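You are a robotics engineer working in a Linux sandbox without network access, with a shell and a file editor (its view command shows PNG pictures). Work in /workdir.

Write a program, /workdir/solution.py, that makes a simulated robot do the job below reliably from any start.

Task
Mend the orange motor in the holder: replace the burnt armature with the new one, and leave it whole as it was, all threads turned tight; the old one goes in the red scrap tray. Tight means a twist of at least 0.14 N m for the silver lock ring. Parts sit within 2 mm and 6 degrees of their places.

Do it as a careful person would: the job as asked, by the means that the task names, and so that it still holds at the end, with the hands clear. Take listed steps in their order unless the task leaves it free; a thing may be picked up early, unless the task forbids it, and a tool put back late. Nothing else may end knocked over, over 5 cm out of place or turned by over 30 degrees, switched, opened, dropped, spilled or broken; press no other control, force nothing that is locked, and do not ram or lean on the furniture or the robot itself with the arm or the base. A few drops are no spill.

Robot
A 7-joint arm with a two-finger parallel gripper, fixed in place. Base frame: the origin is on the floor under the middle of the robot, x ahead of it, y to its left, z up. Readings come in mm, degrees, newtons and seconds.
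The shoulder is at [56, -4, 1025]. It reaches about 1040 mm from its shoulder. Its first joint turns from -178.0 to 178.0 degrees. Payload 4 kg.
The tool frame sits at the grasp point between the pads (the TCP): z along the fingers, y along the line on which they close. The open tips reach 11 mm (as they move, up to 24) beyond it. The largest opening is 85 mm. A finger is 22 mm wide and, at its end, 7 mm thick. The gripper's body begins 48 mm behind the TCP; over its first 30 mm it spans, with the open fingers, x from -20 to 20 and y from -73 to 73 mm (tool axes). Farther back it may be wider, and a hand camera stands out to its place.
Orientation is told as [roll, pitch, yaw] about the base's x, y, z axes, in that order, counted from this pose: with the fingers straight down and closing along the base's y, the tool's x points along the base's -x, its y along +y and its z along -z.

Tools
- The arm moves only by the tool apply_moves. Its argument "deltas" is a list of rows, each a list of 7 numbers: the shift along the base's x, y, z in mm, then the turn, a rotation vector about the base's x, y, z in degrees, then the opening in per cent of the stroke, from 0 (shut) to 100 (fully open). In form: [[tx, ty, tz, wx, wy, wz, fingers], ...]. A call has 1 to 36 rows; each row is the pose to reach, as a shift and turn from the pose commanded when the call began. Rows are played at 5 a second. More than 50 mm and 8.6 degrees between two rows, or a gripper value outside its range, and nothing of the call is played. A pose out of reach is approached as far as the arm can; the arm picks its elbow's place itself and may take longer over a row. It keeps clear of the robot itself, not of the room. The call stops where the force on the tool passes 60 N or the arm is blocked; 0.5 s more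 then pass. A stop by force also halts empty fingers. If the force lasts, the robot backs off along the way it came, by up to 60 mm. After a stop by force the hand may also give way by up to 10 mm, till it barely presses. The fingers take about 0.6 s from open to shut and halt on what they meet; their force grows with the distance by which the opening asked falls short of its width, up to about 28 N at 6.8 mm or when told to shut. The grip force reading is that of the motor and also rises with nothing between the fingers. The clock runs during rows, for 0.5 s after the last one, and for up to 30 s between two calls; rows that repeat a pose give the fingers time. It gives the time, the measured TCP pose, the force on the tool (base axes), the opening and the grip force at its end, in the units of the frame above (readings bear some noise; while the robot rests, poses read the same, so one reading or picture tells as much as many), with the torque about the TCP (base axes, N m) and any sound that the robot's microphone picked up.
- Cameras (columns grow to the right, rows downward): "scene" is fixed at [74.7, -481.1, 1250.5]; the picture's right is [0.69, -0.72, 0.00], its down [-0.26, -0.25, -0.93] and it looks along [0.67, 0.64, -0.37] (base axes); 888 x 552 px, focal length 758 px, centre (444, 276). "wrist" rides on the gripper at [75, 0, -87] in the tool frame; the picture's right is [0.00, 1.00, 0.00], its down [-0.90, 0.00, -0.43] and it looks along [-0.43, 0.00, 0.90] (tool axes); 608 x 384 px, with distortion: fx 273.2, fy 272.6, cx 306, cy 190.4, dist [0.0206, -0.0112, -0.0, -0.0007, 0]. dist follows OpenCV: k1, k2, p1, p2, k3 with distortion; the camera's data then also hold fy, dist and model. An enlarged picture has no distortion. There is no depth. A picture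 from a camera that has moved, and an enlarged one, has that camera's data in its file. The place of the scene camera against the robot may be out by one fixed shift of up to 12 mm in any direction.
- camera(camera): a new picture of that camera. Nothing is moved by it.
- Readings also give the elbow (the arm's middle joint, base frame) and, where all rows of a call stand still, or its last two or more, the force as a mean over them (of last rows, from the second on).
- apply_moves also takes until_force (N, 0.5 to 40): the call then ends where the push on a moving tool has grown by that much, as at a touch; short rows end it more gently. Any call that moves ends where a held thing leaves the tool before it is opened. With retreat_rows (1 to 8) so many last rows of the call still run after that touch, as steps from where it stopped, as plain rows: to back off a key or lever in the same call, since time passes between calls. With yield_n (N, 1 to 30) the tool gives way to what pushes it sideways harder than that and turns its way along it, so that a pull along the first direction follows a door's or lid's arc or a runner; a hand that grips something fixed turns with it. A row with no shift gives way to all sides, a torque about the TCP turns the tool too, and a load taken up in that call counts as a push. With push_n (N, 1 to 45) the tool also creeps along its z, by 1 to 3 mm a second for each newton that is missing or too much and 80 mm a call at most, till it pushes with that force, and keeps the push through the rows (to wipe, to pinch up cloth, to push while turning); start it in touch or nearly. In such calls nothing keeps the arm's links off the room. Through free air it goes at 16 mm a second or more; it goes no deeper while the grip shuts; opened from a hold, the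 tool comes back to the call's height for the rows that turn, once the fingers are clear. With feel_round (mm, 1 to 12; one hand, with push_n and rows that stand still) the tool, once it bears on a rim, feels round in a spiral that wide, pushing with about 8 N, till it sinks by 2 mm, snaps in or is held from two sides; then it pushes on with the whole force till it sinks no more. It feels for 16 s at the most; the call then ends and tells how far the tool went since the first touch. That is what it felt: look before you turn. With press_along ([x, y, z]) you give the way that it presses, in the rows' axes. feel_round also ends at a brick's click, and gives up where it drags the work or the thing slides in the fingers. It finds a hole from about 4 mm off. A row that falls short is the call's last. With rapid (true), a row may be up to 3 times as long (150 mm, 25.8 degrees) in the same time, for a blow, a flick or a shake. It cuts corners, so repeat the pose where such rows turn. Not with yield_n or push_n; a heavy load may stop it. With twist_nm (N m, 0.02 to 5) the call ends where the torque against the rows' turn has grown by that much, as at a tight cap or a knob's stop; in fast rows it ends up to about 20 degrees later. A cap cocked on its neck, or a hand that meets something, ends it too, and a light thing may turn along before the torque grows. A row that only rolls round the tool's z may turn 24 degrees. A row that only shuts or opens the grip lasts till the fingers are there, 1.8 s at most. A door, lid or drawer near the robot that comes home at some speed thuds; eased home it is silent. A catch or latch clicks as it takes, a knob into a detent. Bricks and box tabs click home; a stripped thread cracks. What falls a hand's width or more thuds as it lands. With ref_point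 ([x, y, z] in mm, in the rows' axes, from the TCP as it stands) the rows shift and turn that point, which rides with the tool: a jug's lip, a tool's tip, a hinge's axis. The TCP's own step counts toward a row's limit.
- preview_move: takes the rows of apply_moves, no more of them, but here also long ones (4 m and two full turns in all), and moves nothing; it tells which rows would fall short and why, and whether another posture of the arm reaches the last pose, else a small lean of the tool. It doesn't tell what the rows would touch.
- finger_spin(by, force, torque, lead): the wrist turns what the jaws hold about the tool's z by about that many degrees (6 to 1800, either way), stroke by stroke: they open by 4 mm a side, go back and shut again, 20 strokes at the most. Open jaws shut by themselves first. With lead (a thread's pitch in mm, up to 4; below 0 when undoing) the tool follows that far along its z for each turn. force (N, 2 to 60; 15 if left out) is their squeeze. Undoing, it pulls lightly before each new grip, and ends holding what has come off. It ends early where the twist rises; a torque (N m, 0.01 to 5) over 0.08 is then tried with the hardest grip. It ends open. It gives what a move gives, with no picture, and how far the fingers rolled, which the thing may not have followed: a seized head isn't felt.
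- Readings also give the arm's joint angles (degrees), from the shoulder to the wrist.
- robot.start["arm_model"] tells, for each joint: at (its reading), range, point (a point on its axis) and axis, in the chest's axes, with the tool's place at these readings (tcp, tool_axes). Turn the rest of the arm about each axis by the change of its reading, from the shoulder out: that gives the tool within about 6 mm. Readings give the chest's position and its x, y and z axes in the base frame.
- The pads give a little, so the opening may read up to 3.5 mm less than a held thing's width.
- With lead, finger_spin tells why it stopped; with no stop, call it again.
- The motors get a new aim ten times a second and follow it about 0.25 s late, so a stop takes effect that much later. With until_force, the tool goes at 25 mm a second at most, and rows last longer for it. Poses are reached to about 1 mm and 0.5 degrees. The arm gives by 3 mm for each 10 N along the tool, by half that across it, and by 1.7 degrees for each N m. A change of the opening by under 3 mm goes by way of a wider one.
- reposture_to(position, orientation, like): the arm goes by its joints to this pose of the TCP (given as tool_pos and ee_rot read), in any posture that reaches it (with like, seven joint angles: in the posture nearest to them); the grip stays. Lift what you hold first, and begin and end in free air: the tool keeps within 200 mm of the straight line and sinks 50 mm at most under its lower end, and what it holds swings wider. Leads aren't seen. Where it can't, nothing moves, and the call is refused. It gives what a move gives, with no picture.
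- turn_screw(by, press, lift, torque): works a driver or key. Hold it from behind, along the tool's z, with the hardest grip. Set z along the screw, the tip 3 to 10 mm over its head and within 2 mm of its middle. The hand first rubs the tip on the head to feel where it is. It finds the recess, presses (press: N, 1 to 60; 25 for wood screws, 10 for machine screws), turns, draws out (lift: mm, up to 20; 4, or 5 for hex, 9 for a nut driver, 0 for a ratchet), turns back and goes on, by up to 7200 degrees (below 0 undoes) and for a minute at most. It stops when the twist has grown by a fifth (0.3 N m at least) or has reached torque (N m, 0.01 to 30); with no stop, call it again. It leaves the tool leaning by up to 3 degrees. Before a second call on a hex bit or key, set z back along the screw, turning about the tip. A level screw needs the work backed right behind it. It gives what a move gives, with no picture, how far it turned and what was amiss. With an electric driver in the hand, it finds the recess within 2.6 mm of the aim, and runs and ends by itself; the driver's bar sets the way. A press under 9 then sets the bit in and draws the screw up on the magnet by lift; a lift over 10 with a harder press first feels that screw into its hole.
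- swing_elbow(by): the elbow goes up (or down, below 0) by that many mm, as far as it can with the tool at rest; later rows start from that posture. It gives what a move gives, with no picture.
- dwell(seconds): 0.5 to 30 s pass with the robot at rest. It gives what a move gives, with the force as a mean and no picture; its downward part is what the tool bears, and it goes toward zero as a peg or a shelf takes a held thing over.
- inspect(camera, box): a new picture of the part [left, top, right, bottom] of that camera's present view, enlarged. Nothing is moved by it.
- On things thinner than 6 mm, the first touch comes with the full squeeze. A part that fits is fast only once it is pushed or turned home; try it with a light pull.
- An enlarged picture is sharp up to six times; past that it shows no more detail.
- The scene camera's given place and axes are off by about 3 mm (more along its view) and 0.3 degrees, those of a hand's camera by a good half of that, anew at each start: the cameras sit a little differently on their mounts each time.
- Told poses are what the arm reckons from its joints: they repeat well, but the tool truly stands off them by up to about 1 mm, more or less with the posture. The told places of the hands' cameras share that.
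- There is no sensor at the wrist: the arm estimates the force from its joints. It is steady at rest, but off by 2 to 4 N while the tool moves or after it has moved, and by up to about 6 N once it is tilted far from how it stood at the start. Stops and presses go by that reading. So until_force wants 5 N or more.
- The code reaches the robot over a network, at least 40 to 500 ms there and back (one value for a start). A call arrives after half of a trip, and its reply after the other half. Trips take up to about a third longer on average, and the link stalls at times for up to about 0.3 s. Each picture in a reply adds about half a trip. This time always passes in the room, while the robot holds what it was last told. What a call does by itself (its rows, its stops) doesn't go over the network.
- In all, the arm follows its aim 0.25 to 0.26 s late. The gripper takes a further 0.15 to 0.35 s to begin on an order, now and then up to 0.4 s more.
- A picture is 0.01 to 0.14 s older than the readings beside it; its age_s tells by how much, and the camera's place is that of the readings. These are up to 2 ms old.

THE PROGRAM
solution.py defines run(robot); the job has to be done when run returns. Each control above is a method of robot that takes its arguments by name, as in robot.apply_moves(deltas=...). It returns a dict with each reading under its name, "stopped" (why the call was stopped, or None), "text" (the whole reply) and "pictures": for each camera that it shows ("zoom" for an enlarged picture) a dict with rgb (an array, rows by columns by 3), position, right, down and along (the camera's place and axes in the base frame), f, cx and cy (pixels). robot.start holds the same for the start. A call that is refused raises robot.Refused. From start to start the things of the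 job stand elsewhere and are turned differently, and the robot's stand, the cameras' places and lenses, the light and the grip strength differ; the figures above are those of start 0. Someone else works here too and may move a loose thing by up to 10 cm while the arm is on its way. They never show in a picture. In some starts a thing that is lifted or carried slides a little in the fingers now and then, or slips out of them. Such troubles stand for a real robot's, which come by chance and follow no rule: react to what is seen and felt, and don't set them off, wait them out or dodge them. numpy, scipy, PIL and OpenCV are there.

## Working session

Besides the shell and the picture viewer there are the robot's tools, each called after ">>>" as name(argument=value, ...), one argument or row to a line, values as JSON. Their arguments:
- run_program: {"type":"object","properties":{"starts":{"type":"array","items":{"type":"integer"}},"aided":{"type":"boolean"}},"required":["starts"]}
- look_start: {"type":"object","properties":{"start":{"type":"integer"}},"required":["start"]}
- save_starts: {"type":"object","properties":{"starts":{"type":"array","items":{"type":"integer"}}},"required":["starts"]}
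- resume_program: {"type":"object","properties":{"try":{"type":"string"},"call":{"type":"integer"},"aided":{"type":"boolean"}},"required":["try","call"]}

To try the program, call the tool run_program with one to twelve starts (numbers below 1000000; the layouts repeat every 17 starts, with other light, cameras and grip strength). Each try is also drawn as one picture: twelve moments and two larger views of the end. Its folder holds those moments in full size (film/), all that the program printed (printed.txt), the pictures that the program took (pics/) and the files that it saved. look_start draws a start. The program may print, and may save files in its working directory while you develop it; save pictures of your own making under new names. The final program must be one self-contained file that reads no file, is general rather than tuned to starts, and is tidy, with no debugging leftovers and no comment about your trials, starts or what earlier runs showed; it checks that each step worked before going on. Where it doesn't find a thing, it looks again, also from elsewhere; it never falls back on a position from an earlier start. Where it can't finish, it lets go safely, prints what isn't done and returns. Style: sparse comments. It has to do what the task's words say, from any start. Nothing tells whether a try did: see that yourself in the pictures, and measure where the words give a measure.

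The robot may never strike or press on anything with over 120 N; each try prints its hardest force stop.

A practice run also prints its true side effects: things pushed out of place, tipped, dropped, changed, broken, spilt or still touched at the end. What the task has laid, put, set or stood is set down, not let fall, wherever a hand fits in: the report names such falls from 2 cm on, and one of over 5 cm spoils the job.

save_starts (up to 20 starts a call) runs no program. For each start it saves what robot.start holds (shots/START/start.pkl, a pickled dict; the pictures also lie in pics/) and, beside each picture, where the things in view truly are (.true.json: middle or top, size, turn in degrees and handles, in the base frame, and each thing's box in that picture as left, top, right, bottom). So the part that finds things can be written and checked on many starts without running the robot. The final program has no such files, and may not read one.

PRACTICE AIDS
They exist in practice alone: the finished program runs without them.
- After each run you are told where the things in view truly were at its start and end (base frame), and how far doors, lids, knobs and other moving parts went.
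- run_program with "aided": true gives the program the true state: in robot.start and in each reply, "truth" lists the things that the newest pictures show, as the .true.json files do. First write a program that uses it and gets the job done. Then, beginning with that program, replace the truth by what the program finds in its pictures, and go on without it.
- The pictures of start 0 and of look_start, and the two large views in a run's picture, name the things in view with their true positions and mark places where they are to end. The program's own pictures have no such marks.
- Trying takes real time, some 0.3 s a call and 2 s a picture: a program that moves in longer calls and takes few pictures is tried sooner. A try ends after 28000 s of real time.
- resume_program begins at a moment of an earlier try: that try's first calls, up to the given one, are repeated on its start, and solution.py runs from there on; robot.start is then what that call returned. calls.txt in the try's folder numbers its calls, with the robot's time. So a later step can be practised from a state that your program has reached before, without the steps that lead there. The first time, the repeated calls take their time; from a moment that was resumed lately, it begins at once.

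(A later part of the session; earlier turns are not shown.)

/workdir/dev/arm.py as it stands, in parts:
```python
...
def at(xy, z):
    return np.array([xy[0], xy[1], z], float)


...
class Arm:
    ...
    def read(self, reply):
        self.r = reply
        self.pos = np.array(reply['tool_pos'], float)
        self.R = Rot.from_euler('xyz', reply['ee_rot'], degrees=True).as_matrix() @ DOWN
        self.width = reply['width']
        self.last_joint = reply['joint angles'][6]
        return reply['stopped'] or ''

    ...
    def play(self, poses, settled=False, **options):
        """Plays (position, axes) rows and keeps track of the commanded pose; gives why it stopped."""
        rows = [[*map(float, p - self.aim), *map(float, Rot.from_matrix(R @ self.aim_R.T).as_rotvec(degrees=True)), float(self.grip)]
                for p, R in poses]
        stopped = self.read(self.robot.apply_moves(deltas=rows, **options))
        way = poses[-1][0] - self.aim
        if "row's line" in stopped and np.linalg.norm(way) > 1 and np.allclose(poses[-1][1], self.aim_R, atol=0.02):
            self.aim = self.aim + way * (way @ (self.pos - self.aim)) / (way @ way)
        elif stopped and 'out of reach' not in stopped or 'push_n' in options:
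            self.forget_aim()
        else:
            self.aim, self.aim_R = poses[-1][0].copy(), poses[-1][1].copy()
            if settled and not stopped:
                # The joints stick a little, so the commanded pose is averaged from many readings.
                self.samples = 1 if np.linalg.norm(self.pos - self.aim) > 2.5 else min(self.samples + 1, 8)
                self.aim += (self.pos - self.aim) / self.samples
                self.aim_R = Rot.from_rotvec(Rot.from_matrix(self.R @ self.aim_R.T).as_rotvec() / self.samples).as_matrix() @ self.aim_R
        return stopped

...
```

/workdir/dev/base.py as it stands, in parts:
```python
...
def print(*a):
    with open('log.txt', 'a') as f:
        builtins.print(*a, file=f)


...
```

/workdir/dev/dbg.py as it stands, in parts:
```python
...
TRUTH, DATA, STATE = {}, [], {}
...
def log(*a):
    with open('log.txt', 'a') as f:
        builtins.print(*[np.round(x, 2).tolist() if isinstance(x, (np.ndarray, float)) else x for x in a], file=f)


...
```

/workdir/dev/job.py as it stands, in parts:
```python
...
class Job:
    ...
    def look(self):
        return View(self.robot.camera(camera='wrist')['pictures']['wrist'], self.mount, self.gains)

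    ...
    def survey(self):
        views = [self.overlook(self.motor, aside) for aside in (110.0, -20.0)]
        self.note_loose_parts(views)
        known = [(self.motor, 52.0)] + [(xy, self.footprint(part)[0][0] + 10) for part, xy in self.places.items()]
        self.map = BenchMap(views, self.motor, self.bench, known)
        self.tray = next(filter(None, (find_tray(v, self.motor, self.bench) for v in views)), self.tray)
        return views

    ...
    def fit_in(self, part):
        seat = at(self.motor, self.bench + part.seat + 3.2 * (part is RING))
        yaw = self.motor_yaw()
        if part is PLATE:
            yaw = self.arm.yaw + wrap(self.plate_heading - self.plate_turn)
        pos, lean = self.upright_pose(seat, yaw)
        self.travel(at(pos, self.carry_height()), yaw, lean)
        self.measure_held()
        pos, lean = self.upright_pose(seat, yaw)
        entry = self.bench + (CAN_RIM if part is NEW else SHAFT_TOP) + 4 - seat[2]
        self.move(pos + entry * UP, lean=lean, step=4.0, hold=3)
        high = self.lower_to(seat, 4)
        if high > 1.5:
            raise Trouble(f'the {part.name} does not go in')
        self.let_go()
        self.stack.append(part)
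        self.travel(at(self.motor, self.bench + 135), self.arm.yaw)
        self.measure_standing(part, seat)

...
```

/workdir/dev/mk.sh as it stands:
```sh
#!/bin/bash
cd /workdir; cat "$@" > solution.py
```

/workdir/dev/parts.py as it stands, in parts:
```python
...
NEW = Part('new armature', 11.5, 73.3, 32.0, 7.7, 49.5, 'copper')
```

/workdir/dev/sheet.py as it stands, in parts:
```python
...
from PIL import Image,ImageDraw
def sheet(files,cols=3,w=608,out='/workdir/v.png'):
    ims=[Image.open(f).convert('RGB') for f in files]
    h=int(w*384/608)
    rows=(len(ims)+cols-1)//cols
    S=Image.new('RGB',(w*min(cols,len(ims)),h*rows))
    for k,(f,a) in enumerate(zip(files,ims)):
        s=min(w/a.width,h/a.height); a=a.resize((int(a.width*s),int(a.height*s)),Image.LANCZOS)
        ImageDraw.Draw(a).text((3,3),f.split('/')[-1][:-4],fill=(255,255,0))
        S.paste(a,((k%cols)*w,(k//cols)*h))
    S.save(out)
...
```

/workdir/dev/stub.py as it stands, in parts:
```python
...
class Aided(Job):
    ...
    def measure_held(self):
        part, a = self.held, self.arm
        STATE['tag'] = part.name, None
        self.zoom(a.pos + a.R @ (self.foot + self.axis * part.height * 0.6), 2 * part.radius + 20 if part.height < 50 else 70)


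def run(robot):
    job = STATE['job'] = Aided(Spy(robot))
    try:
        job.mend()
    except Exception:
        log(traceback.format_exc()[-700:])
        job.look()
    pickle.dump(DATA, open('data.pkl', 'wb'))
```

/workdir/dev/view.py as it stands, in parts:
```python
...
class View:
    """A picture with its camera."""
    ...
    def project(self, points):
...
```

```bash
cd /workdir; cat dev/sheet.py; cat > dev/data.py <<'EOF'
import pickle, sys, numpy as np, cv2
sys.path.insert(0,'/workdir')
def src(*names):
    g={}
    exec(''.join(open(f'/workdir/dev/{n}.py').read() for n in names), g)
    return g
def load(run):
    D=pickle.load(open(f'/workdir/runs/{run}/data.pkl','rb'))
    for d in D:
        d['pic']['rgb']=cv2.imdecode(d['pic']['rgb'],1)
        d['run']=run
    return D
def sheet(ims, cols, width, labels=None, out='/workdir/v.png'):
    t=[]
    for i,im in enumerate(ims):
        im=np.clip(im,0,255).astype(np.uint8)
        h=int(im.shape[0]*width/im.shape[1])
        im=cv2.resize(im,(width,h),interpolation=cv2.INTER_AREA if width<im.shape[1] else cv2.INTER_CUBIC).copy()
        if labels: cv2.putText(im,str(labels[i]),(3,14),cv2.FONT_HERSHEY_SIMPLEX,0.45,(255,255,0),1,cv2.LINE_AA)
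        t.append(im)
    H=max(i.shape[0] for i in t)
    t=[np.pad(i,((0,H-i.shape[0]+2),(0,2),(0,0))) for i in t]
    while len(t)%cols: t.append(np.zeros_like(t[0]))
    cv2.imwrite(out,np.vstack([np.hstack(t[k:k+cols]) for k in range(0,len(t),cols)])[...,::-1])
EOF
python3 -c "
import sys; sys.path.insert(0,'dev')
from data import *
D=load('014_start15')
for i,d in enumerate(D): print(i,d['n'],d['where'],d['held'],d['tag'] and d['tag'][0],d['pic']['rgb'].shape, round(d['pic']['f']))
"
```

```text
import sys,glob
from PIL import Image,ImageDraw
def sheet(files,cols=3,w=608,out='/workdir/v.png'):
    ims=[Image.open(f).convert('RGB') for f in files]
    h=int(w*384/608)
    rows=(len(ims)+cols-1)//cols
    S=Image.new('RGB',(w*min(cols,len(ims)),h*rows))
    for k,(f,a) in enumerate(zip(files,ims)):
        s=min(w/a.width,h/a.height); a=a.resize((int(a.width*s),int(a.height*s)),Image.LANCZOS)
        ImageDraw.Draw(a).text((3,3),f.split('/')[-1][:-4],fill=(255,255,0))
        S.paste(a,((k%cols)*w,(k//cols)*h))
    S.save(out)
if __name__=='__main__':
    d=sorted(glob.glob('/workdir/runs/*'))[-1] if sys.argv[1]=='last' else glob.glob(f'/workdir/runs/{sys.argv[1]}*')[0]
    f=sorted(glob.glob(d+'/pics/*.png')); f=[x for x in f if not x.split('/')[-1].startswith('000')]
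    if len(sys.argv)>4: f=eval('f['+sys.argv[4]+']') if ':' in sys.argv[4] else [x for x in f if int(x.split('/')[-1].split('_')[0]) in eval('['+sys.argv[4]+']')]
    print(d,len(f)); sheet(f,int(sys.argv[2]),int(sys.argv[3]))
0 3 look<overlook<find_motor None None (384, 608, 3) 273
1 5 look<overlook<find_motor None None (384, 608, 3) 273
2 7 look<overlook<survey None None (384, 608, 3) 273
3 9 look<overlook<survey None None (384, 608, 3) 273
4 11 zoom<calibrate<calibrate None None (384, 608, 3) 1453
5 13 zoom<calibrate<calibrate None None (384, 608, 3) 997
6 16 zoom<calibrate<calibrate None None (384, 608, 3) 1018
7 18 zoom<calibrate<calibrate None None (384, 608, 3) 1260
8 21 zoom<calibrate<calibrate None None (384, 608, 3) 1027
9 24 zoom<calibrate<calibrate None None (384, 608, 3) 1247
10 27 zoom<calibrate<calibrate None None (384, 608, 3) 1027
11 31 look<spot_is_bare<feel_bench<calibrate<calibrate None None (384, 608, 3) 273
12 37 zoom<measure_standing<grip_ring<undo_ring None lock ring (384, 608, 3) 961
13 44 look<spot_is_bare<park lock ring None (384, 608, 3) 273
14 45 zoom<measure_held<park lock ring lock ring (384, 608, 3) 766
15 53 zoom<measure_standing<take_from_motor None end bell (384, 608, 3) 1028
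16 59 look<spot_is_bare<park end bell None (384, 608, 3) 273
17 60 zoom<measure_held<park end bell end bell (384, 608, 3) 875
18 68 zoom<measure_standing<take_from_motor None spacer (384, 608, 3) 1637
19 74 look<spot_is_bare<park spacer None (384, 608, 3) 273
20 75 zoom<measure_held<park spacer spacer (384, 608, 3) 1584
21 83 zoom<measure_standing<take_from_motor None brush plate (384, 608, 3) 1204
22 90 look<spot_is_bare<park brush plate None (384, 608, 3) 273
23 91 zoom<measure_held<park brush plate brush plate (384, 608, 3) 1009
24 98 look<overlook<survey None None (384, 608, 3) 273
25 100 look<overlook<survey None None (384, 608, 3) 273
26 103 zoom<measure_standing<take_from_motor None burnt armature (384, 608, 3) 1091
27 110 look<scrap burnt armature None (384, 608, 3) 273
28 117 look<scrap None None (384, 608, 3) 273
29 119 zoom<still_there<take_from_bench None new armature (384, 608, 3) 845
30 121 zoom<measure_standing<take_from_bench None new armature (384, 608, 3) 1151
31 128 zoom<measure_held<fit_in new armature new armature (384, 608, 3) 771
32 135 zoom<measure_standing<fit_in None new armature (384, 608, 3) 1087
33 138 zoom<still_there<take_from_bench None brush plate (384, 608, 3) 846
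34 140 zoom<measure_standing<take_from_bench None brush plate (384, 608, 3) 1147
35 147 zoom<measure_held<fit_in brush plate brush plate (384, 608, 3) 1014
36 155 zoom<measure_standing<fit_in None brush plate (384, 608, 3) 1204
37 158 zoom<still_there<take_from_bench None spacer (384, 608, 3) 850
38 160 zoom<measure_standing<take_from_bench None spacer (384, 608, 3) 1637
39 167 zoom<measure_held<fit_in spacer spacer (384, 608, 3) 1568
40 173 zoom<measure_standing<fit_in None spacer (384, 608, 3) 1631
41 176 zoom<still_there<take_from_bench None end bell (384, 608, 3) 846
42 178 zoom<measure_standing<take_from_bench None end bell (384, 608, 3) 1059
43 185 zoom<measure_held<fit_in end bell end bell (384, 608, 3) 875
44 191 zoom<measure_standing<fit_in None end bell (384, 608, 3) 1028
45 194 zoom<still_there<take_from_bench None lock ring (384, 608, 3) 846
46 196 zoom<measure_standing<take_from_bench None lock ring (384, 608, 3) 881
47 203 zoom<measure_held<fit_in lock ring lock ring (384, 608, 3) 761
48 211 zoom<measure_standing<fit_in None lock ring (384, 608, 3) 935
49 214 zoom<measure_standing<grip_ring<tighten_ring None lock ring (384, 608, 3) 944
50 221 look<overlook<survey None None (384, 608, 3) 273
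51 223 look<overlook<survey None None (384, 608, 3) 273
```

```bash
cd /workdir; python3 -c "
import sys; sys.path.insert(0,'dev')
from data import *
D=load('014_start15')
ids=[12,14,15,17,18,20,21,23,26,29,30,31,32,33,34,35,36,37,38,39,40,41,42,43,44,45,46,47,48,49]
sheet([D[i]['pic']['rgb'] for i in ids[:15]],3,560,[f\"{i} {D[i]['where'][5:]} {D[i]['tag'][0]}\" for i in ids[:15]])
sheet([D[i]['pic']['rgb'] for i in ids[15:]],3,560,[f\"{i} {D[i]['where'][5:]} {D[i]['tag'][0]}\" for i in ids[15:]],'/workdir/v2.png')
"
```

```text
(no output)
```

View /workdir/v.png

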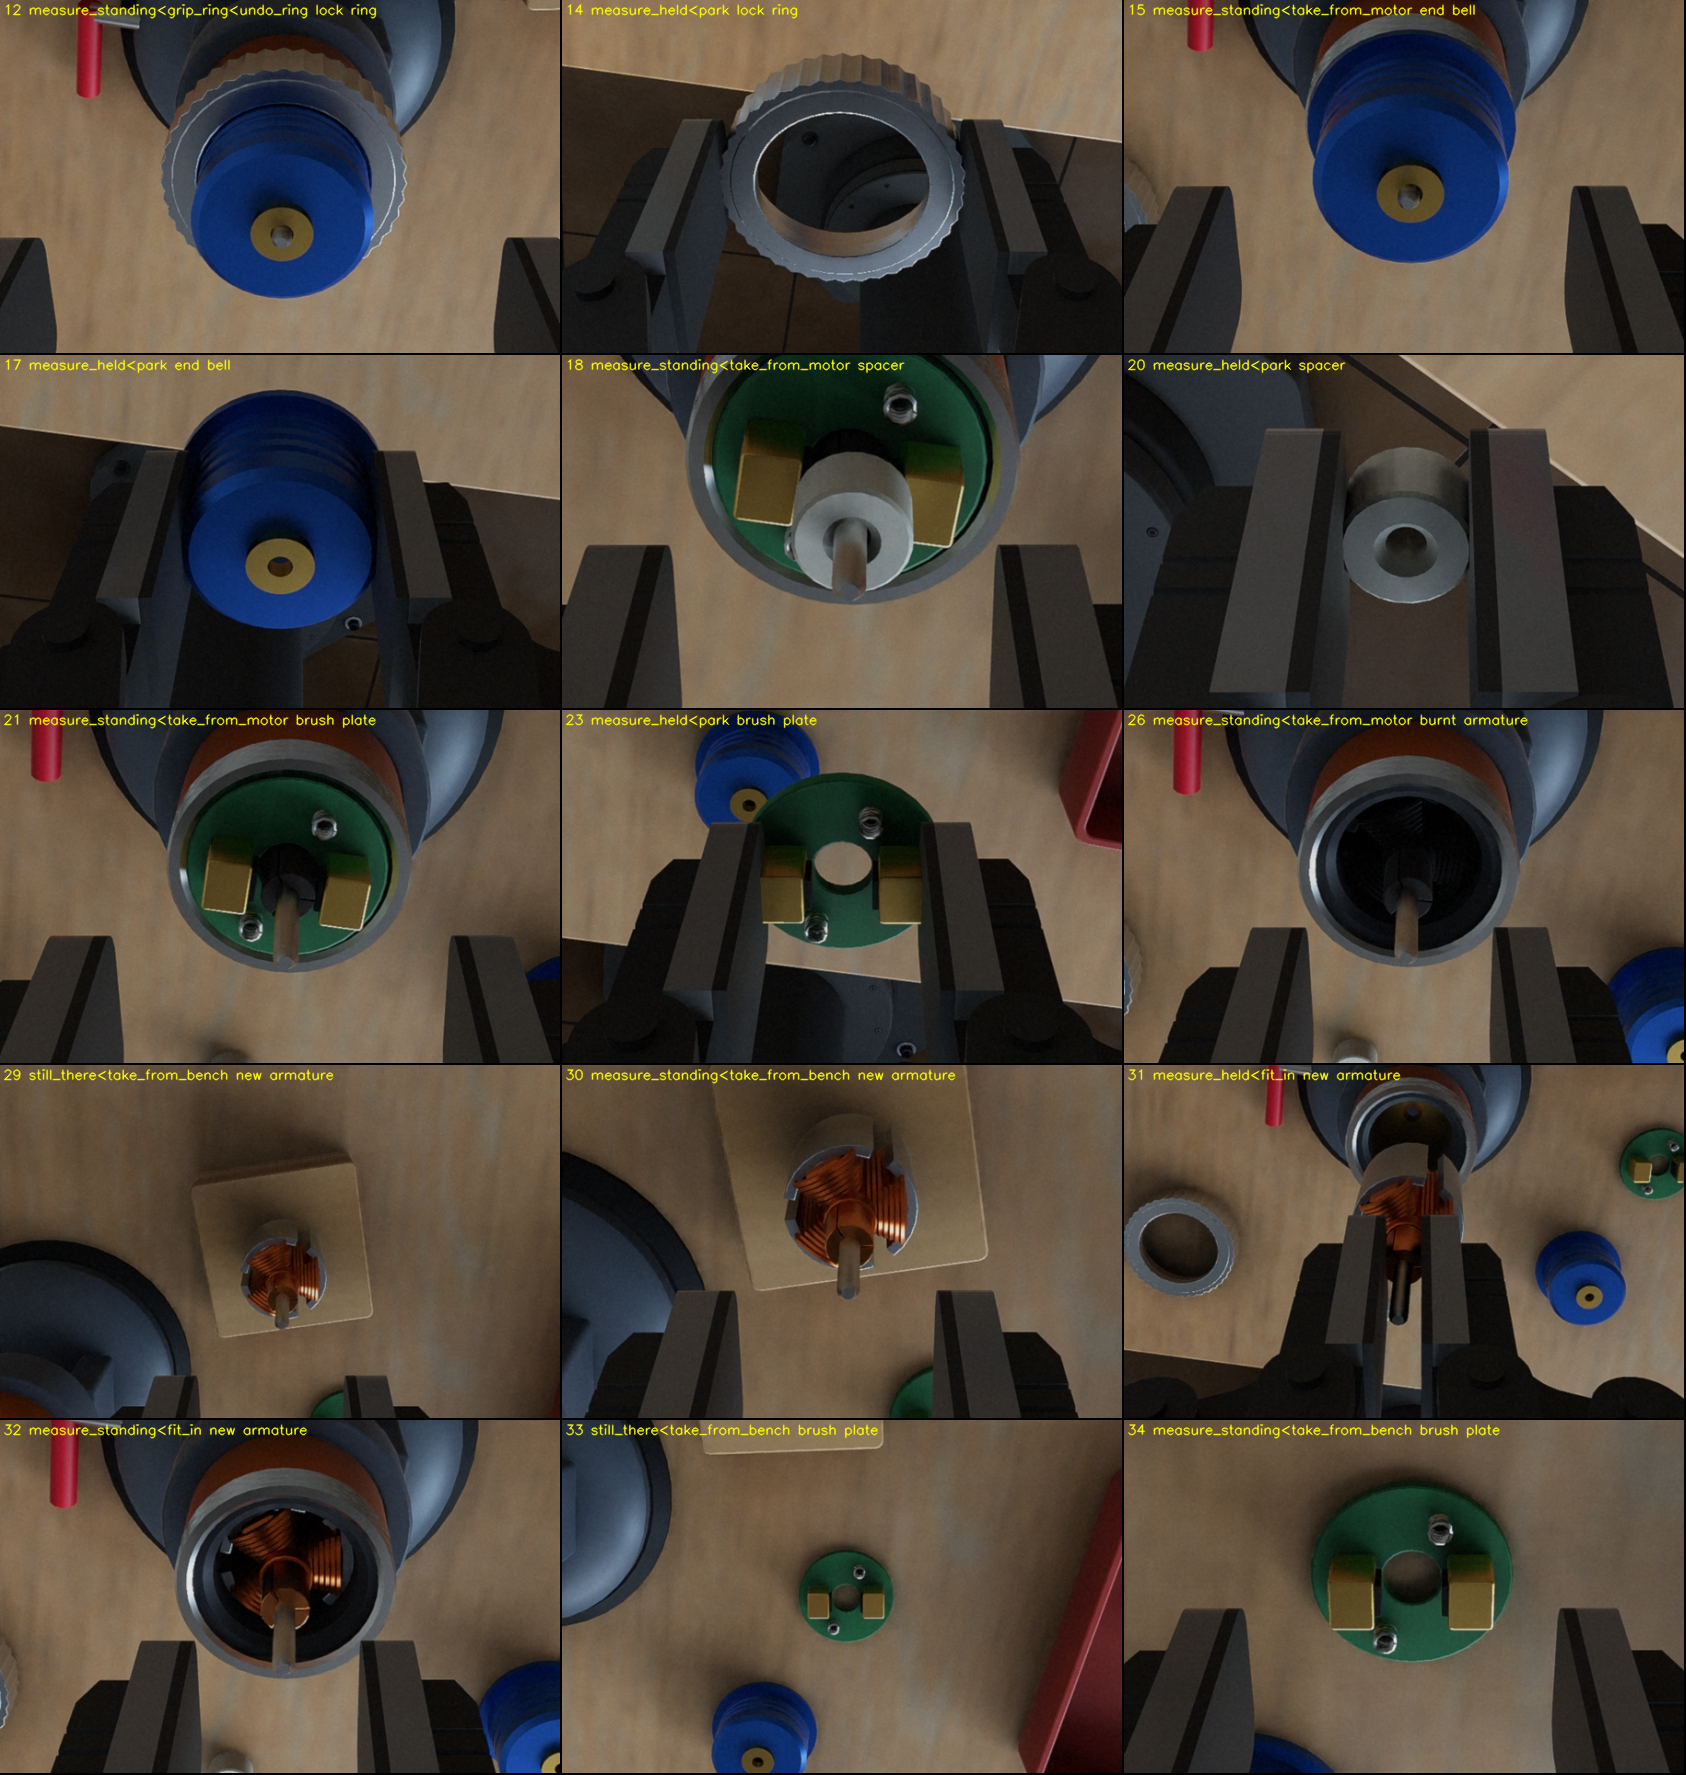

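View /workdir/v2.png

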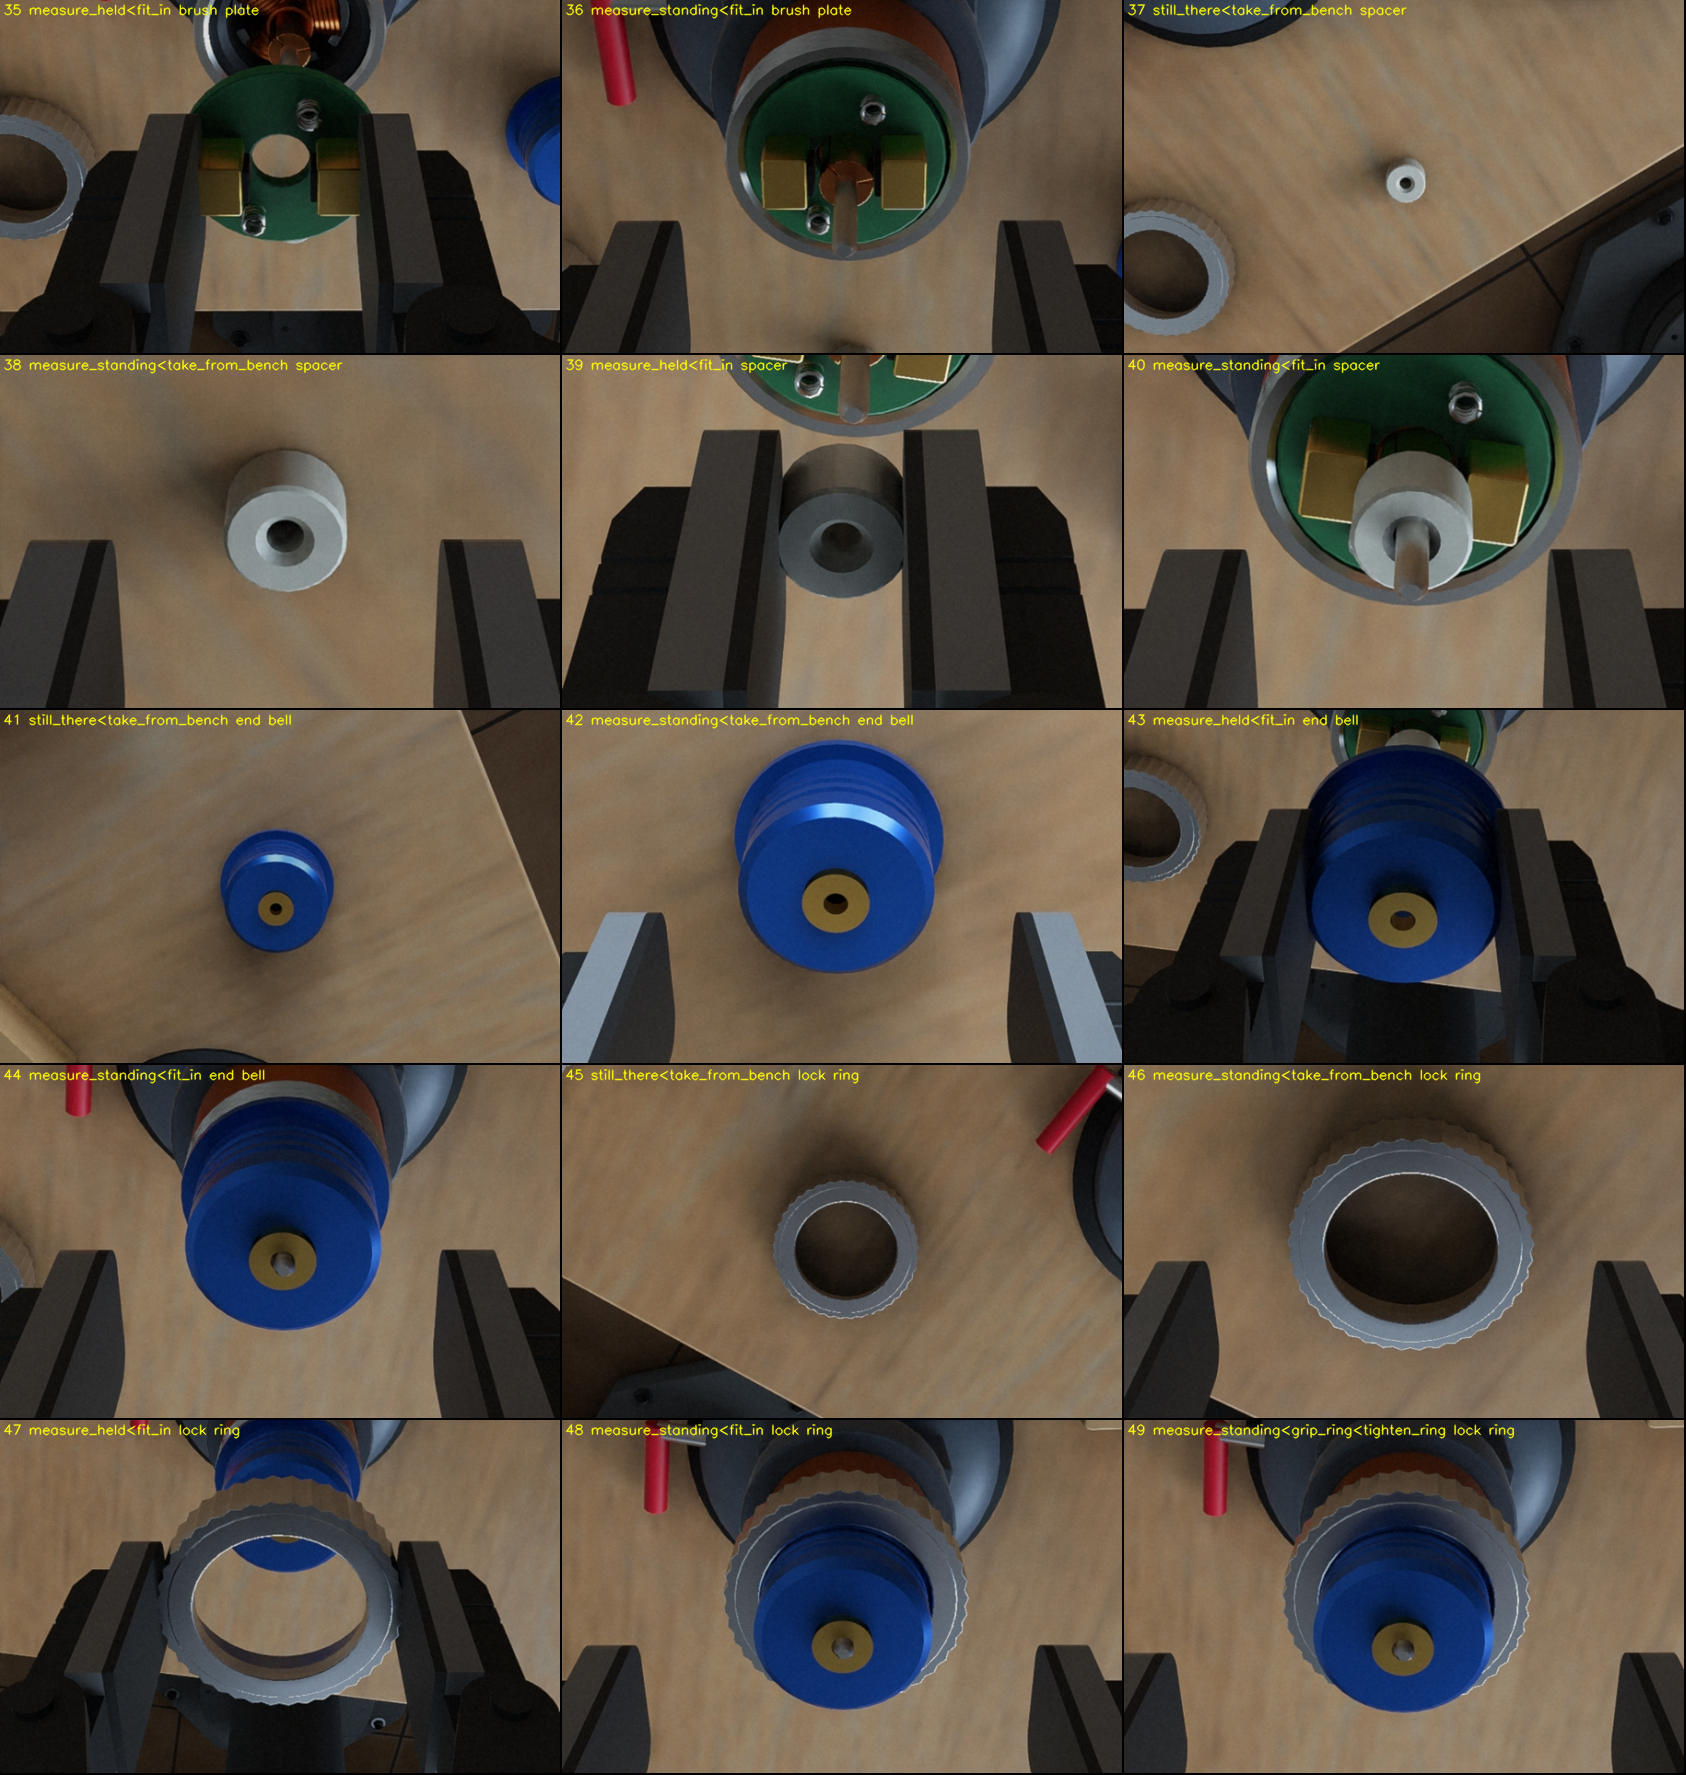

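```bash
cd /workdir; grep -E "HELD" runs/014_start5/log.txt | sed -E 's/pos=\[[^]]*\] rot=\[[^]]*\] F=\[[^]]*\]//; s/apply_moves//; s/q7=[-0-9.]*//' | cut -c1-170 | awk 'NR%1==0' | head -70; cat runs/014_start5/printed.txt | head; ls runs/014_start5 | head; ls -la --time-style=full-iso runs/014_start5 runs/014_start15 | grep -E "log.txt|data.pkl"; nproc
```

```text
46 t=184.1  move<undo_ring  w=44.1  HELD lock ring [-0.2, -0.3, 18.5] tilt 0
47 t=189.5  move<travel<park  w=44.1  HELD lock ring [-1.0, 1.0, 18.1] tilt 1
48 t=191.8  move<travel<park  w=44.1  HELD lock ring [-0.1, 0.1, 18.3] tilt 1
51 t=197.8  move<park  w=44.1  HELD lock ring [0.0, 0.3, 18.2] tilt 1
52 t=201.0  lower_to<park  w=44.1  !! stopped in row 12: TOUCH HELD lock ring [-0.8, 0.8, 18.6] tilt 0
62 t=218.4  move<rise<take_from_motor  w=30.1  HELD end bell [-0.5, 0.6, 16.3] tilt 0
63 t=221.3  move<travel<park  w=30.1  HELD end bell [-0.6, 0.9, 16.7] tilt 0
66 t=227.3  move<park  w=30.1  HELD end bell [-0.9, 0.6, 16.2] tilt 0
67 t=230.3  lower_to<park  w=30.1  !! stopped in row 12: TOUCH HELD end bell [-1.1, 1.0, 16.9] tilt 0
77 t=247.9  move<rise<take_from_motor  w=11.9  HELD spacer [-0.8, 0.6, 22.3] tilt 0
78 t=251.2  move<travel<park  w=11.9  HELD spacer [-0.8, 0.3, 21.8] tilt 0
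81 t=257.2  move<park  w=11.9  HELD spacer [-0.7, -0.2, 21.5] tilt 0
82 t=260.0  lower_to<park  w=11.9  !! stopped in row 11: TOUCH HELD spacer [-0.7, -0.0, 21.8] tilt 0
93 t=280.0  move<rise<take_from_motor  w=22.8  HELD brush plate [-1.4, 0.7, 23.0] tilt 0
94 t=282.7  move<travel<park  w=22.8  HELD brush plate [-1.0, -0.0, 22.1] tilt 0
97 t=288.7  move<park  w=22.8  HELD brush plate [-1.0, 0.7, 22.6] tilt 0
98 t=291.7  lower_to<park  w=22.8  !! stopped in row 12: TOUCH HELD brush plate [-1.4, 0.2, 22.9] tilt 0
112 t=316.0  move<rise<take_from_motor  w=7.7  HELD burnt armature [-0.3, 0.8, 36.6] tilt 1
113 t=320.1  move<travel<scrap  w=7.7  HELD burnt armature [-0.0, -0.3, 37.2] tilt 1
114 t=322.4  move<scrap  w=7.7  HELD burnt armature [-0.2, 0.4, 36.9] tilt 42
116 t=325.2  move<scrap  w=7.7  HELD burnt armature [0.5, -0.1, 36.9] tilt 42
117 t=329.3  scrap  w=7.3  HELD burnt armature [7.9, -0.2, 34.9] tilt 72
130 t=351.7  move<take_from_bench  w=7.3  HELD new armature [-0.1, 0.6, 37.9] tilt 1
131 t=353.6  move<rise<travel<fit_in  w=7.3  HELD new armature [-0.3, 0.6, 37.6] tilt 1
132 t=356.5  move<travel<fit_in  w=7.3  HELD new armature [0.3, 0.6, 37.4] tilt 1
134 t=358.5  move<fit_in  w=7.3  HELD new armature [-0.1, 0.7, 38.0] tilt 1
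135 t=366.4  lower_to<fit_in  w=7.3  HELD new armature [-0.7, 0.3, 37.3] tilt 1
136 t=367.4  lower_to<fit_in  w=7.3  HELD new armature [-0.1, 0.6, 37.3] tilt 1
149 t=387.4  move<take_from_bench  w=22.8  HELD brush plate [-0.8, 0.7, 22.4] tilt 0
150 t=389.9  move<rise<travel<fit_in  w=22.8  HELD brush plate [-0.8, -0.0, 22.2] tilt 0
151 t=392.3  move<travel<fit_in  w=22.8  HELD brush plate [-0.6, 0.8, 22.4] tilt 0
153 t=394.5  move<fit_in  w=22.8  HELD brush plate [-0.4, 0.2, 23.2] tilt 0
154 t=400.2  lower_to<fit_in  w=22.8  !! stopped in row 24: TOUCH HELD brush plate [-0.4, 0.6, 22.2] tilt 0
169 t=422.0  move<take_from_bench  w=11.9  HELD spacer [-0.8, 0.4, 22.1] tilt 0
170 t=424.5  move<rise<travel<fit_in  w=11.9  HELD spacer [-0.9, 1.1, 21.3] tilt 0
171 t=427.0  move<travel<fit_in  w=11.9  HELD spacer [-1.1, 0.4, 21.3] tilt 0
173 t=429.2  move<fit_in  w=11.9  HELD spacer [-0.9, 0.5, 21.2] tilt 0
174 t=433.5  lower_to<fit_in  w=11.9  !! stopped in row 17: TOUCH HELD spacer [-1.5, 0.6, 21.7] tilt 0
187 t=453.1  move<take_from_bench  w=30.1  HELD end bell [0.1, 0.3, 17.1] tilt 1
188 t=455.6  move<rise<travel<fit_in  w=30.1  HELD end bell [-0.4, 0.6, 16.8] tilt 1
189 t=458.3  move<travel<fit_in  w=30.1  HELD end bell [-0.6, 0.5, 16.4] tilt 1
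191 t=460.5  move<fit_in  w=30.1  HELD end bell [-0.5, 0.7, 16.9] tilt 1
192 t=466.0  lower_to<fit_in  w=30.1  !! stopped in row 23: TOUCH HELD end bell [-0.3, 0.9, 17.1] tilt 0
205 t=485.5  move<take_from_bench  w=44.1  HELD lock ring [-0.3, 0.6, 18.3] tilt 0
206 t=488.0  move<rise<travel<fit_in  w=44.1  HELD lock ring [0.3, 0.8, 18.1] tilt 0
207 t=490.5  move<travel<fit_in  w=44.1  HELD lock ring [-0.4, 0.8, 20.0] tilt 0
209 t=492.9  move<fit_in  w=44.1  HELD lock ring [0.1, 0.8, 20.6] tilt 0
210 t=498.2  lower_to<fit_in  w=43.8  !! stopped in row 23: TOUCH HELD lock ring [-0.4, 0.7, 21.1] tilt 0
calls.txt
data.pkl
film
film.png
log.txt
pics
printed.txt
solution.py
-rw-r--r--  1 agent agent 16958681 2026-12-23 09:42:17.584103194 +0000 data.pkl
-rw-r--r--  1 agent agent    27539 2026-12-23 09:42:17.396103202 +0000 log.txt
-rw-r--r--  1 agent agent 16626863 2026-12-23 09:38:14.532114109 +0000 data.pkl
-rw-r--r--  1 agent agent    26397 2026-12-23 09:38:14.504114110 +0000 log.txt
2
```

```bash
cd /workdir; python3 - <<'EOF'
s=open('dev/stub.py').read()
s=s.replace("""2 * part.radius + 20 if part.height < 50 else 70)
""","""2 * part.radius + 20 if part.height < 50 else 90)
        if part is NEW:
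            sv = View(self.robot.start['pictures']['scene'])
            c = sv.project(at(self.motor, self.bench + 120))
            self.robot.inspect(camera='scene', box=[int(c[0] - 111), int(c[1] - 69), int(c[0] + 111), int(c[1] + 69)])
        c = a.R.T @ (np.array(TRUTH[part.name]['centre']) + at(self.bias, 0) - a.pos)
        true_foot = (c - self.axis * part.height / 2) * [1, 0, 1]
        if np.linalg.norm(true_foot - self.foot) > 1.8:
            log('SLID', part.name, true_foot - self.foot, TRUTH[part.name])
            self.foot = true_foot
""")
s=s.replace("""        job.look()
    pickle""","""        job.look()
        try:
            job.held = None
            job.robot.dwell(seconds=2)
            job.survey()
            job.robot.camera(camera='scene')
            log('END', {k: (v['centre'], v.get('tilt')) for k, v in TRUTH.items()})
        except Exception:
            log(traceback.format_exc()[-300:])
    pickle""")
open('dev/stub.py','w').write(s)
s=open('dev/job.py').read()
s=s.replace("if high > 1.5:","if high > 4:")
open('dev/job.py','w').write(s)
EOF
dev/mk.sh dev/{head,arm,view,fit,parts,bench,calib,job,dbg,stub}.py; python3 -c "import solution"
```

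```text
(no output)
```

>>> run_program(
  starts=[1,2,3,4,6,7,8,9,10,11,13,14],
  aided=true,
)

```text
start 1: the program ran to its end; ended at 635 s after 226 calls; force stops 0; side effects: none; picture: runs/015_start1/film.png
truly, at the start (base frame, mm): new armature middle [647.0, -83.0, 802.0], turned -56.0 degrees; blue end bell middle [580.0, 5.0, 851.0], turned -90.0 degrees; silver lock ring middle [580.0, 5.0, 840.0], turned -90.0 degrees; red scrap tray top [560.0, -230.0, 764.0], turned -93.0 degrees; red scrap tray middle [560.0, -230.0, 772.0], turned -93.0 degrees; beech block middle [647.0, -83.0, 770.0], turned -48.0 degrees
truly, at the end (base frame, mm): new armature middle [580.0, 5.0, 829.0], turned -47.0 degrees; blue end bell middle [580.0, 5.0, 851.0], turned -80.0 degrees; silver lock ring middle [580.0, 5.0, 840.0], turned -18.0 degrees; burnt armature middle [558.0, -224.0, 775.0], turned 176.0 degrees; red scrap tray top [560.0, -230.0, 764.0], turned -93.0 degrees; beech block middle [646.0, -83.0, 770.0], turned -48.0 degrees; red scrap tray middle [560.0, -230.0, 772.0], turned -93.0 degrees; motor leaflet middle [586.0, 353.0, 893.0], turned -90.0 degrees; insulating tape middle [745.0, -90.0, 769.0], turned 90.0 degrees
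truly, parts that move: flat parts box lid turns from 0 (shut) to 170 (open) degrees: -0 at the start, -0 to -0 on the way, -0 at the end

start 2: the program ran to its end; ended at 811 s after 228 calls; force stops 0; side effects: none; picture: runs/015_start2/film.png
truly, at the start (base frame, mm): new armature middle [605.0, 8.0, 802.0], turned -119.0 degrees; blue end bell middle [580.0, 105.0, 851.0], turned -90.0 degrees; silver lock ring middle [580.0, 105.0, 840.0], turned -90.0 degrees; red scrap tray top [560.0, -130.0, 764.0], turned -93.0 degrees; red scrap tray middle [560.0, -130.0, 772.0], turned -93.0 degrees; beech block middle [605.0, 8.0, 770.0], turned -111.0 degrees; insulating tape middle [745.0, 10.0, 769.0], turned 90.0 degrees; pliers middle [753.0, -198.0, 768.0], turned 94.0 degrees
truly, at the end (base frame, mm): new armature middle [580.0, 105.0, 829.0], turned -113.0 degrees; blue end bell middle [580.0, 105.0, 851.0], turned -81.0 degrees; silver lock ring middle [580.0, 105.0, 840.0], turned -16.0 degrees; burnt armature middle [561.0, -124.0, 775.0], turned 177.0 degrees; red scrap tray top [560.0, -130.0, 764.0], turned -93.0 degrees; beech block middle [605.0, 8.0, 770.0], turned -111.0 degrees; red scrap tray middle [560.0, -130.0, 772.0], turned -93.0 degrees; insulating tape middle [745.0, 10.0, 769.0], turned 90.0 degrees; motor leaflet middle [584.0, 442.0, 893.0], turned -89.0 degrees
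truly, parts that move: flat parts box lid turns from 0 (shut) to 170 (open) degrees: -0 at the start, -0 to -0 on the way, -0 at the end

start 3: the program ran to its end; ended at 632 s after 225 calls; force stops 0; side effects: none; picture: runs/015_start3/film.png
truly, at the start (base frame, mm): new armature middle [554.0, -107.0, 802.0], turned -101.0 degrees; blue end bell middle [630.0, 5.0, 851.0], turned -90.0 degrees; silver lock ring middle [630.0, 5.0, 840.0], turned -90.0 degrees; red scrap tray top [610.0, -230.0, 764.0], turned -93.0 degrees; red scrap tray middle [610.0, -230.0, 772.0], turned -93.0 degrees; beech block middle [554.0, -107.0, 770.0], turned -93.0 degrees
truly, at the end (base frame, mm): new armature middle [630.0, 5.0, 829.0], turned -88.0 degrees; blue end bell middle [630.0, 5.0, 851.0], turned -109.0 degrees; silver lock ring middle [630.0, 5.0, 840.0], turned -24.0 degrees; burnt armature middle [609.0, -224.0, 775.0], turned 176.0 degrees; red scrap tray top [610.0, -230.0, 764.0], turned -93.0 degrees; beech block middle [554.0, -107.0, 770.0], turned -93.0 degrees; red scrap tray middle [610.0, -230.0, 772.0], turned -93.0 degrees; motor leaflet middle [621.0, 356.0, 893.0], turned -88.0 degrees; insulating tape middle [795.0, -90.0, 769.0], turned 90.0 degrees
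truly, parts that move: flat parts box lid turns from 0 (shut) to 170 (open) degrees: -0 at the start, -0 to -0 on the way, -0 at the end

start 4: the program ran to its end; ended at 660 s after 227 calls; force stops 0; side effects: none; picture: runs/015_start4/film.png
truly, at the start (base frame, mm): new armature middle [594.0, -496.0, 802.0], turned -116.0 degrees; blue end bell middle [520.0, -442.0, 851.0], turned -135.0 degrees; silver lock ring middle [520.0, -442.0, 840.0], turned -135.0 degrees; red scrap tray top [339.0, -594.0, 764.0], turned -138.0 degrees
truly, at the end (base frame, mm): new armature middle [520.0, -442.0, 829.0], turned -116.0 degrees; blue end bell middle [520.0, -442.0, 851.0], turned 115.0 degrees; silver lock ring middle [520.0, -442.0, 840.0], turned -108.0 degrees; burnt armature middle [344.0, -590.0, 775.0], turned 132.0 degrees; red scrap tray top [339.0, -594.0, 764.0], turned -138.0 degrees; beech block middle [594.0, -496.0, 770.0], turned -108.0 degrees; motor leaflet middle [752.0, -213.0, 893.0], turned -138.0 degrees; red scrap tray middle [339.0, -594.0, 772.0], turned -138.0 degrees; insulating tape middle [569.0, -626.0, 769.0], turned 45.0 degrees
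truly, parts that move: flat parts box lid turns from 0 (shut) to 170 (open) degrees: -0 at the start, -0 to -0 on the way, -0 at the end

start 6: the program ran to its end; ended at 625 s after 224 calls; force stops 0; side effects: none; picture: runs/015_start6/film.png
truly, at the start (base frame, mm): new armature middle [631.0, -145.0, 802.0], turned -63.0 degrees; blue end bell middle [630.0, -45.0, 851.0], turned -90.0 degrees; silver lock ring middle [630.0, -45.0, 840.0], turned -90.0 degrees; red scrap tray top [610.0, -280.0, 764.0], turned -93.0 degrees; red scrap tray middle [610.0, -280.0, 772.0], turned -93.0 degrees; beech block middle [631.0, -145.0, 770.0], turned -55.0 degrees
truly, at the end (base frame, mm): new armature middle [630.0, -45.0, 829.0], turned -53.0 degrees; blue end bell middle [630.0, -45.0, 851.0], turned 41.0 degrees; silver lock ring middle [630.0, -45.0, 840.0], turned -10.0 degrees; burnt armature middle [609.0, -273.0, 775.0], turned 177.0 degrees; red scrap tray top [610.0, -280.0, 764.0], turned -93.0 degrees; beech block middle [631.0, -145.0, 770.0], turned -55.0 degrees; red scrap tray middle [610.0, -280.0, 772.0], turned -93.0 degrees; motor leaflet middle [618.0, 320.0, 893.0], turned -89.0 degrees; insulating tape middle [795.0, -140.0, 769.0], turned 90.0 degrees
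truly, parts that move: flat parts box lid turns from 0 (shut) to 170 (open) degrees: -0 at the start, -0 to -0 on the way, -0 at the end

start 7: the program ran to its end; ended at 635 s after 224 calls; force stops 0; side effects: none; picture: runs/015_start7/film.png
truly, at the start (base frame, mm): new armature middle [748.0, 34.0, 802.0], turned -115.0 degrees; blue end bell middle [680.0, 105.0, 851.0], turned -90.0 degrees; silver lock ring middle [680.0, 105.0, 840.0], turned -90.0 degrees; red scrap tray top [660.0, -130.0, 764.0], turned -93.0 degrees
truly, at the end (base frame, mm): new armature middle [680.0, 105.0, 829.0], turned -108.0 degrees; blue end bell middle [680.0, 105.0, 851.0], turned -97.0 degrees; silver lock ring middle [680.0, 105.0, 840.0], turned -3.0 degrees; burnt armature middle [660.0, -125.0, 775.0], turned 177.0 degrees; red scrap tray top [660.0, -130.0, 764.0], turned -93.0 degrees; beech block middle [748.0, 34.0, 770.0], turned -107.0 degrees; red scrap tray middle [660.0, -130.0, 772.0], turned -93.0 degrees; insulating tape middle [845.0, 10.0, 769.0], turned 90.0 degrees; motor leaflet middle [674.0, 463.0, 893.0], turned -91.0 degrees
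truly, parts that move: flat parts box lid turns from 0 (shut) to 170 (open) degrees: -0 at the start, -0 to -0 on the way, -0 at the end

start 8: the program ran to its end; ended at 649 s after 229 calls; force stops 0; side effects: none; picture: runs/015_start8/film.png
truly, at the start (base frame, mm): new armature middle [684.0, -71.0, 802.0], turned -70.0 degrees; blue end bell middle [630.0, 5.0, 851.0], turned -90.0 degrees; silver lock ring middle [630.0, 5.0, 840.0], turned -90.0 degrees; red scrap tray top [610.0, -230.0, 764.0], turned -93.0 degrees; motor leaflet middle [631.0, 336.0, 893.0], turned -91.0 degrees; beech block middle [684.0, -71.0, 770.0], turned -62.0 degrees
truly, at the end (base frame, mm): new armature middle [630.0, 5.0, 829.0], turned -63.0 degrees; blue end bell middle [630.0, 5.0, 851.0], turned -81.0 degrees; silver lock ring middle [630.0, 5.0, 840.0], turned 15.0 degrees; burnt armature middle [608.0, -225.0, 775.0], turned 176.0 degrees; red scrap tray top [610.0, -230.0, 764.0], turned -93.0 degrees; beech block middle [684.0, -71.0, 770.0], turned -62.0 degrees; motor leaflet middle [631.0, 336.0, 893.0], turned -91.0 degrees; red scrap tray middle [610.0, -230.0, 772.0], turned -93.0 degrees; insulating tape middle [795.0, -90.0, 769.0], turned 90.0 degrees
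truly, parts that move: flat parts box lid turns from 0 (shut) to 170 (open) degrees: -0 at the start, -0 to -0 on the way, -0 at the end

start 9: the program ran to its end; ended at 624 s after 224 calls; force stops 0; side effects: none; picture: runs/015_start9/film.png
truly, at the start (base frame, mm): new armature middle [711.0, -13.0, 802.0], turned -73.0 degrees; blue end bell middle [630.0, 5.0, 851.0], turned -90.0 degrees; silver lock ring middle [630.0, 5.0, 840.0], turned -90.0 degrees; red scrap tray top [610.0, -230.0, 764.0], turned -93.0 degrees; red scrap tray middle [610.0, -230.0, 772.0], turned -93.0 degrees
truly, at the end (base frame, mm): new armature middle [630.0, 5.0, 829.0], turned -72.0 degrees; blue end bell middle [630.0, 5.0, 851.0], turned 51.0 degrees; silver lock ring middle [630.0, 5.0, 840.0], turned 115.0 degrees; burnt armature middle [610.0, -224.0, 775.0], turned 178.0 degrees; red scrap tray top [610.0, -230.0, 764.0], turned -93.0 degrees; beech block middle [711.0, -13.0, 770.0], turned -65.0 degrees; red scrap tray middle [610.0, -230.0, 772.0], turned -93.0 degrees; insulating tape middle [795.0, -90.0, 769.0], turned 90.0 degrees; motor leaflet middle [644.0, 390.0, 893.0], turned -90.0 degrees
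truly, parts that move: flat parts box lid turns from 0 (shut) to 170 (open) degrees: -0 at the start, -0 to -0 on the way, -0 at the end

start 10: the program ran to its end; ended at 652 s after 223 calls; force stops 0; side effects: none; picture: runs/015_start10/film.png
truly, at the start (base frame, mm): new armature middle [441.0, -504.0, 802.0], turned -109.0 degrees; blue end bell middle [378.0, -442.0, 851.0], turned -135.0 degrees; silver lock ring middle [378.0, -442.0, 840.0], turned -135.0 degrees; red scrap tray top [198.0, -594.0, 764.0], turned -138.0 degrees; red scrap tray middle [198.0, -594.0, 772.0], turned -138.0 degrees; beech block middle [441.0, -504.0, 770.0], turned -101.0 degrees
truly, at the end (base frame, mm): new armature middle [378.0, -442.0, 829.0], turned -110.0 degrees; blue end bell middle [378.0, -442.0, 851.0], turned -126.0 degrees; silver lock ring middle [378.0, -442.0, 840.0], turned -79.0 degrees; burnt armature middle [201.0, -588.0, 775.0], turned 130.0 degrees; red scrap tray top [197.0, -595.0, 764.0], turned -138.0 degrees; beech block middle [441.0, -504.0, 770.0], turned -101.0 degrees; red scrap tray middle [197.0, -595.0, 772.0], turned -138.0 degrees; motor leaflet middle [655.0, -164.0, 893.0], turned -135.0 degrees; insulating tape middle [428.0, -626.0, 769.0], turned 45.0 degrees
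truly, parts that move: flat parts box lid turns from 0 (shut) to 170 (open) degrees: -0 at the start, -0 to -0 on the way, -0 at the end

start 11: the program ran to its end; ended at 637 s after 231 calls; force stops 0; side effects: none; picture: runs/015_start11/film.png
truly, at the start (base frame, mm): new armature middle [731.0, -75.0, 802.0], turned -83.0 degrees; blue end bell middle [680.0, 5.0, 851.0], turned -90.0 degrees; silver lock ring middle [680.0, 5.0, 840.0], turned -90.0 degrees; red scrap tray top [660.0, -230.0, 764.0], turned -93.0 degrees; beech block middle [731.0, -75.0, 770.0], turned -75.0 degrees
truly, at the end (base frame, mm): new armature middle [680.0, 5.0, 829.0], turned -76.0 degrees; blue end bell middle [680.0, 5.0, 851.0], turned -99.0 degrees; silver lock ring middle [680.0, 5.0, 840.0], turned -78.0 degrees; burnt armature middle [657.0, -224.0, 775.0], turned 176.0 degrees; red scrap tray top [660.0, -231.0, 764.0], turned -93.0 degrees; beech block middle [731.0, -75.0, 770.0], turned -75.0 degrees; red scrap tray middle [660.0, -231.0, 772.0], turned -93.0 degrees; insulating tape middle [845.0, -90.0, 769.0], turned 90.0 degrees; motor leaflet middle [689.0, 393.0, 893.0], turned -89.0 degrees
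truly, parts that move: flat parts box lid turns from 0 (shut) to 170 (open) degrees: -0 at the start, -0 to -0 on the way, -0 at the end

start 13: the program ran to its end; ended at 282 s after 95 calls; force stops 0; side effects: brush plate on the floor; picture: runs/015_start13/film.png
truly, at the start (base frame, mm): new armature middle [571.0, 348.0, 802.0], turned -76.0 degrees; blue end bell middle [548.0, 484.0, 851.0], turned -45.0 degrees; silver lock ring middle [548.0, 484.0, 840.0], turned -45.0 degrees; red scrap tray top [700.0, 304.0, 764.0], turned -48.0 degrees; beech block middle [571.0, 348.0, 770.0], turned -68.0 degrees
truly, at the end (base frame, mm): new armature middle [571.0, 348.0, 802.0], turned -76.0 degrees; green brush plate middle [342.0, 208.0, 6.0], turned -179.0 degrees; cream shaft spacer middle [458.0, 454.0, 764.0], turned -104.0 degrees; blue end bell middle [609.0, 405.0, 771.0], turned -45.0 degrees; silver lock ring middle [497.0, 415.0, 765.0], turned -74.0 degrees; burnt armature middle [548.0, 484.0, 829.0], turned -45.0 degrees; red scrap tray top [700.0, 304.0, 764.0], turned -48.0 degrees; beech block middle [571.0, 348.0, 770.0], turned -68.0 degrees; motor leaflet middle [308.0, 718.0, 893.0], turned -46.0 degrees; red scrap tray middle [700.0, 304.0, 772.0], turned -48.0 degrees; insulating tape middle [732.0, 534.0, 769.0], turned 135.0 degrees

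start 14: the program ran to its end; ended at 182 s after 49 calls; force stops 0; side effects: none; picture: runs/015_start14/film.png
truly, at the start (base frame, mm): new armature middle [663.0, -37.0, 802.0], turned -69.0 degrees; blue end bell middle [580.0, 5.0, 851.0], turned -90.0 degrees; silver lock ring middle [580.0, 5.0, 840.0], turned -90.0 degrees; red scrap tray top [560.0, -230.0, 764.0], turned -93.0 degrees; motor leaflet middle [583.0, 374.0, 893.0], turned -93.0 degrees
truly, at the end (base frame, mm): new armature middle [663.0, -37.0, 802.0], turned -69.0 degrees; blue end bell middle [580.0, 5.0, 851.0], turned -90.0 degrees; silver lock ring middle [538.0, -138.0, 782.0], turned 81.0 degrees; burnt armature middle [580.0, 5.0, 829.0], turned -90.0 degrees; red scrap tray top [560.0, -230.0, 764.0], turned -93.0 degrees; beech block middle [663.0, -37.0, 770.0], turned -61.0 degrees; red scrap tray middle [560.0, -230.0, 772.0], turned -93.0 degrees; insulating tape middle [745.0, -90.0, 769.0], turned 90.0 degrees; motor leaflet middle [583.0, 374.0, 893.0], turned -93.0 degrees
truly, parts that move: flat parts box lid turns from 0 (shut) to 170 (open) degrees: -0 at the start, -0 to -0 on the way, -0 at the end
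```

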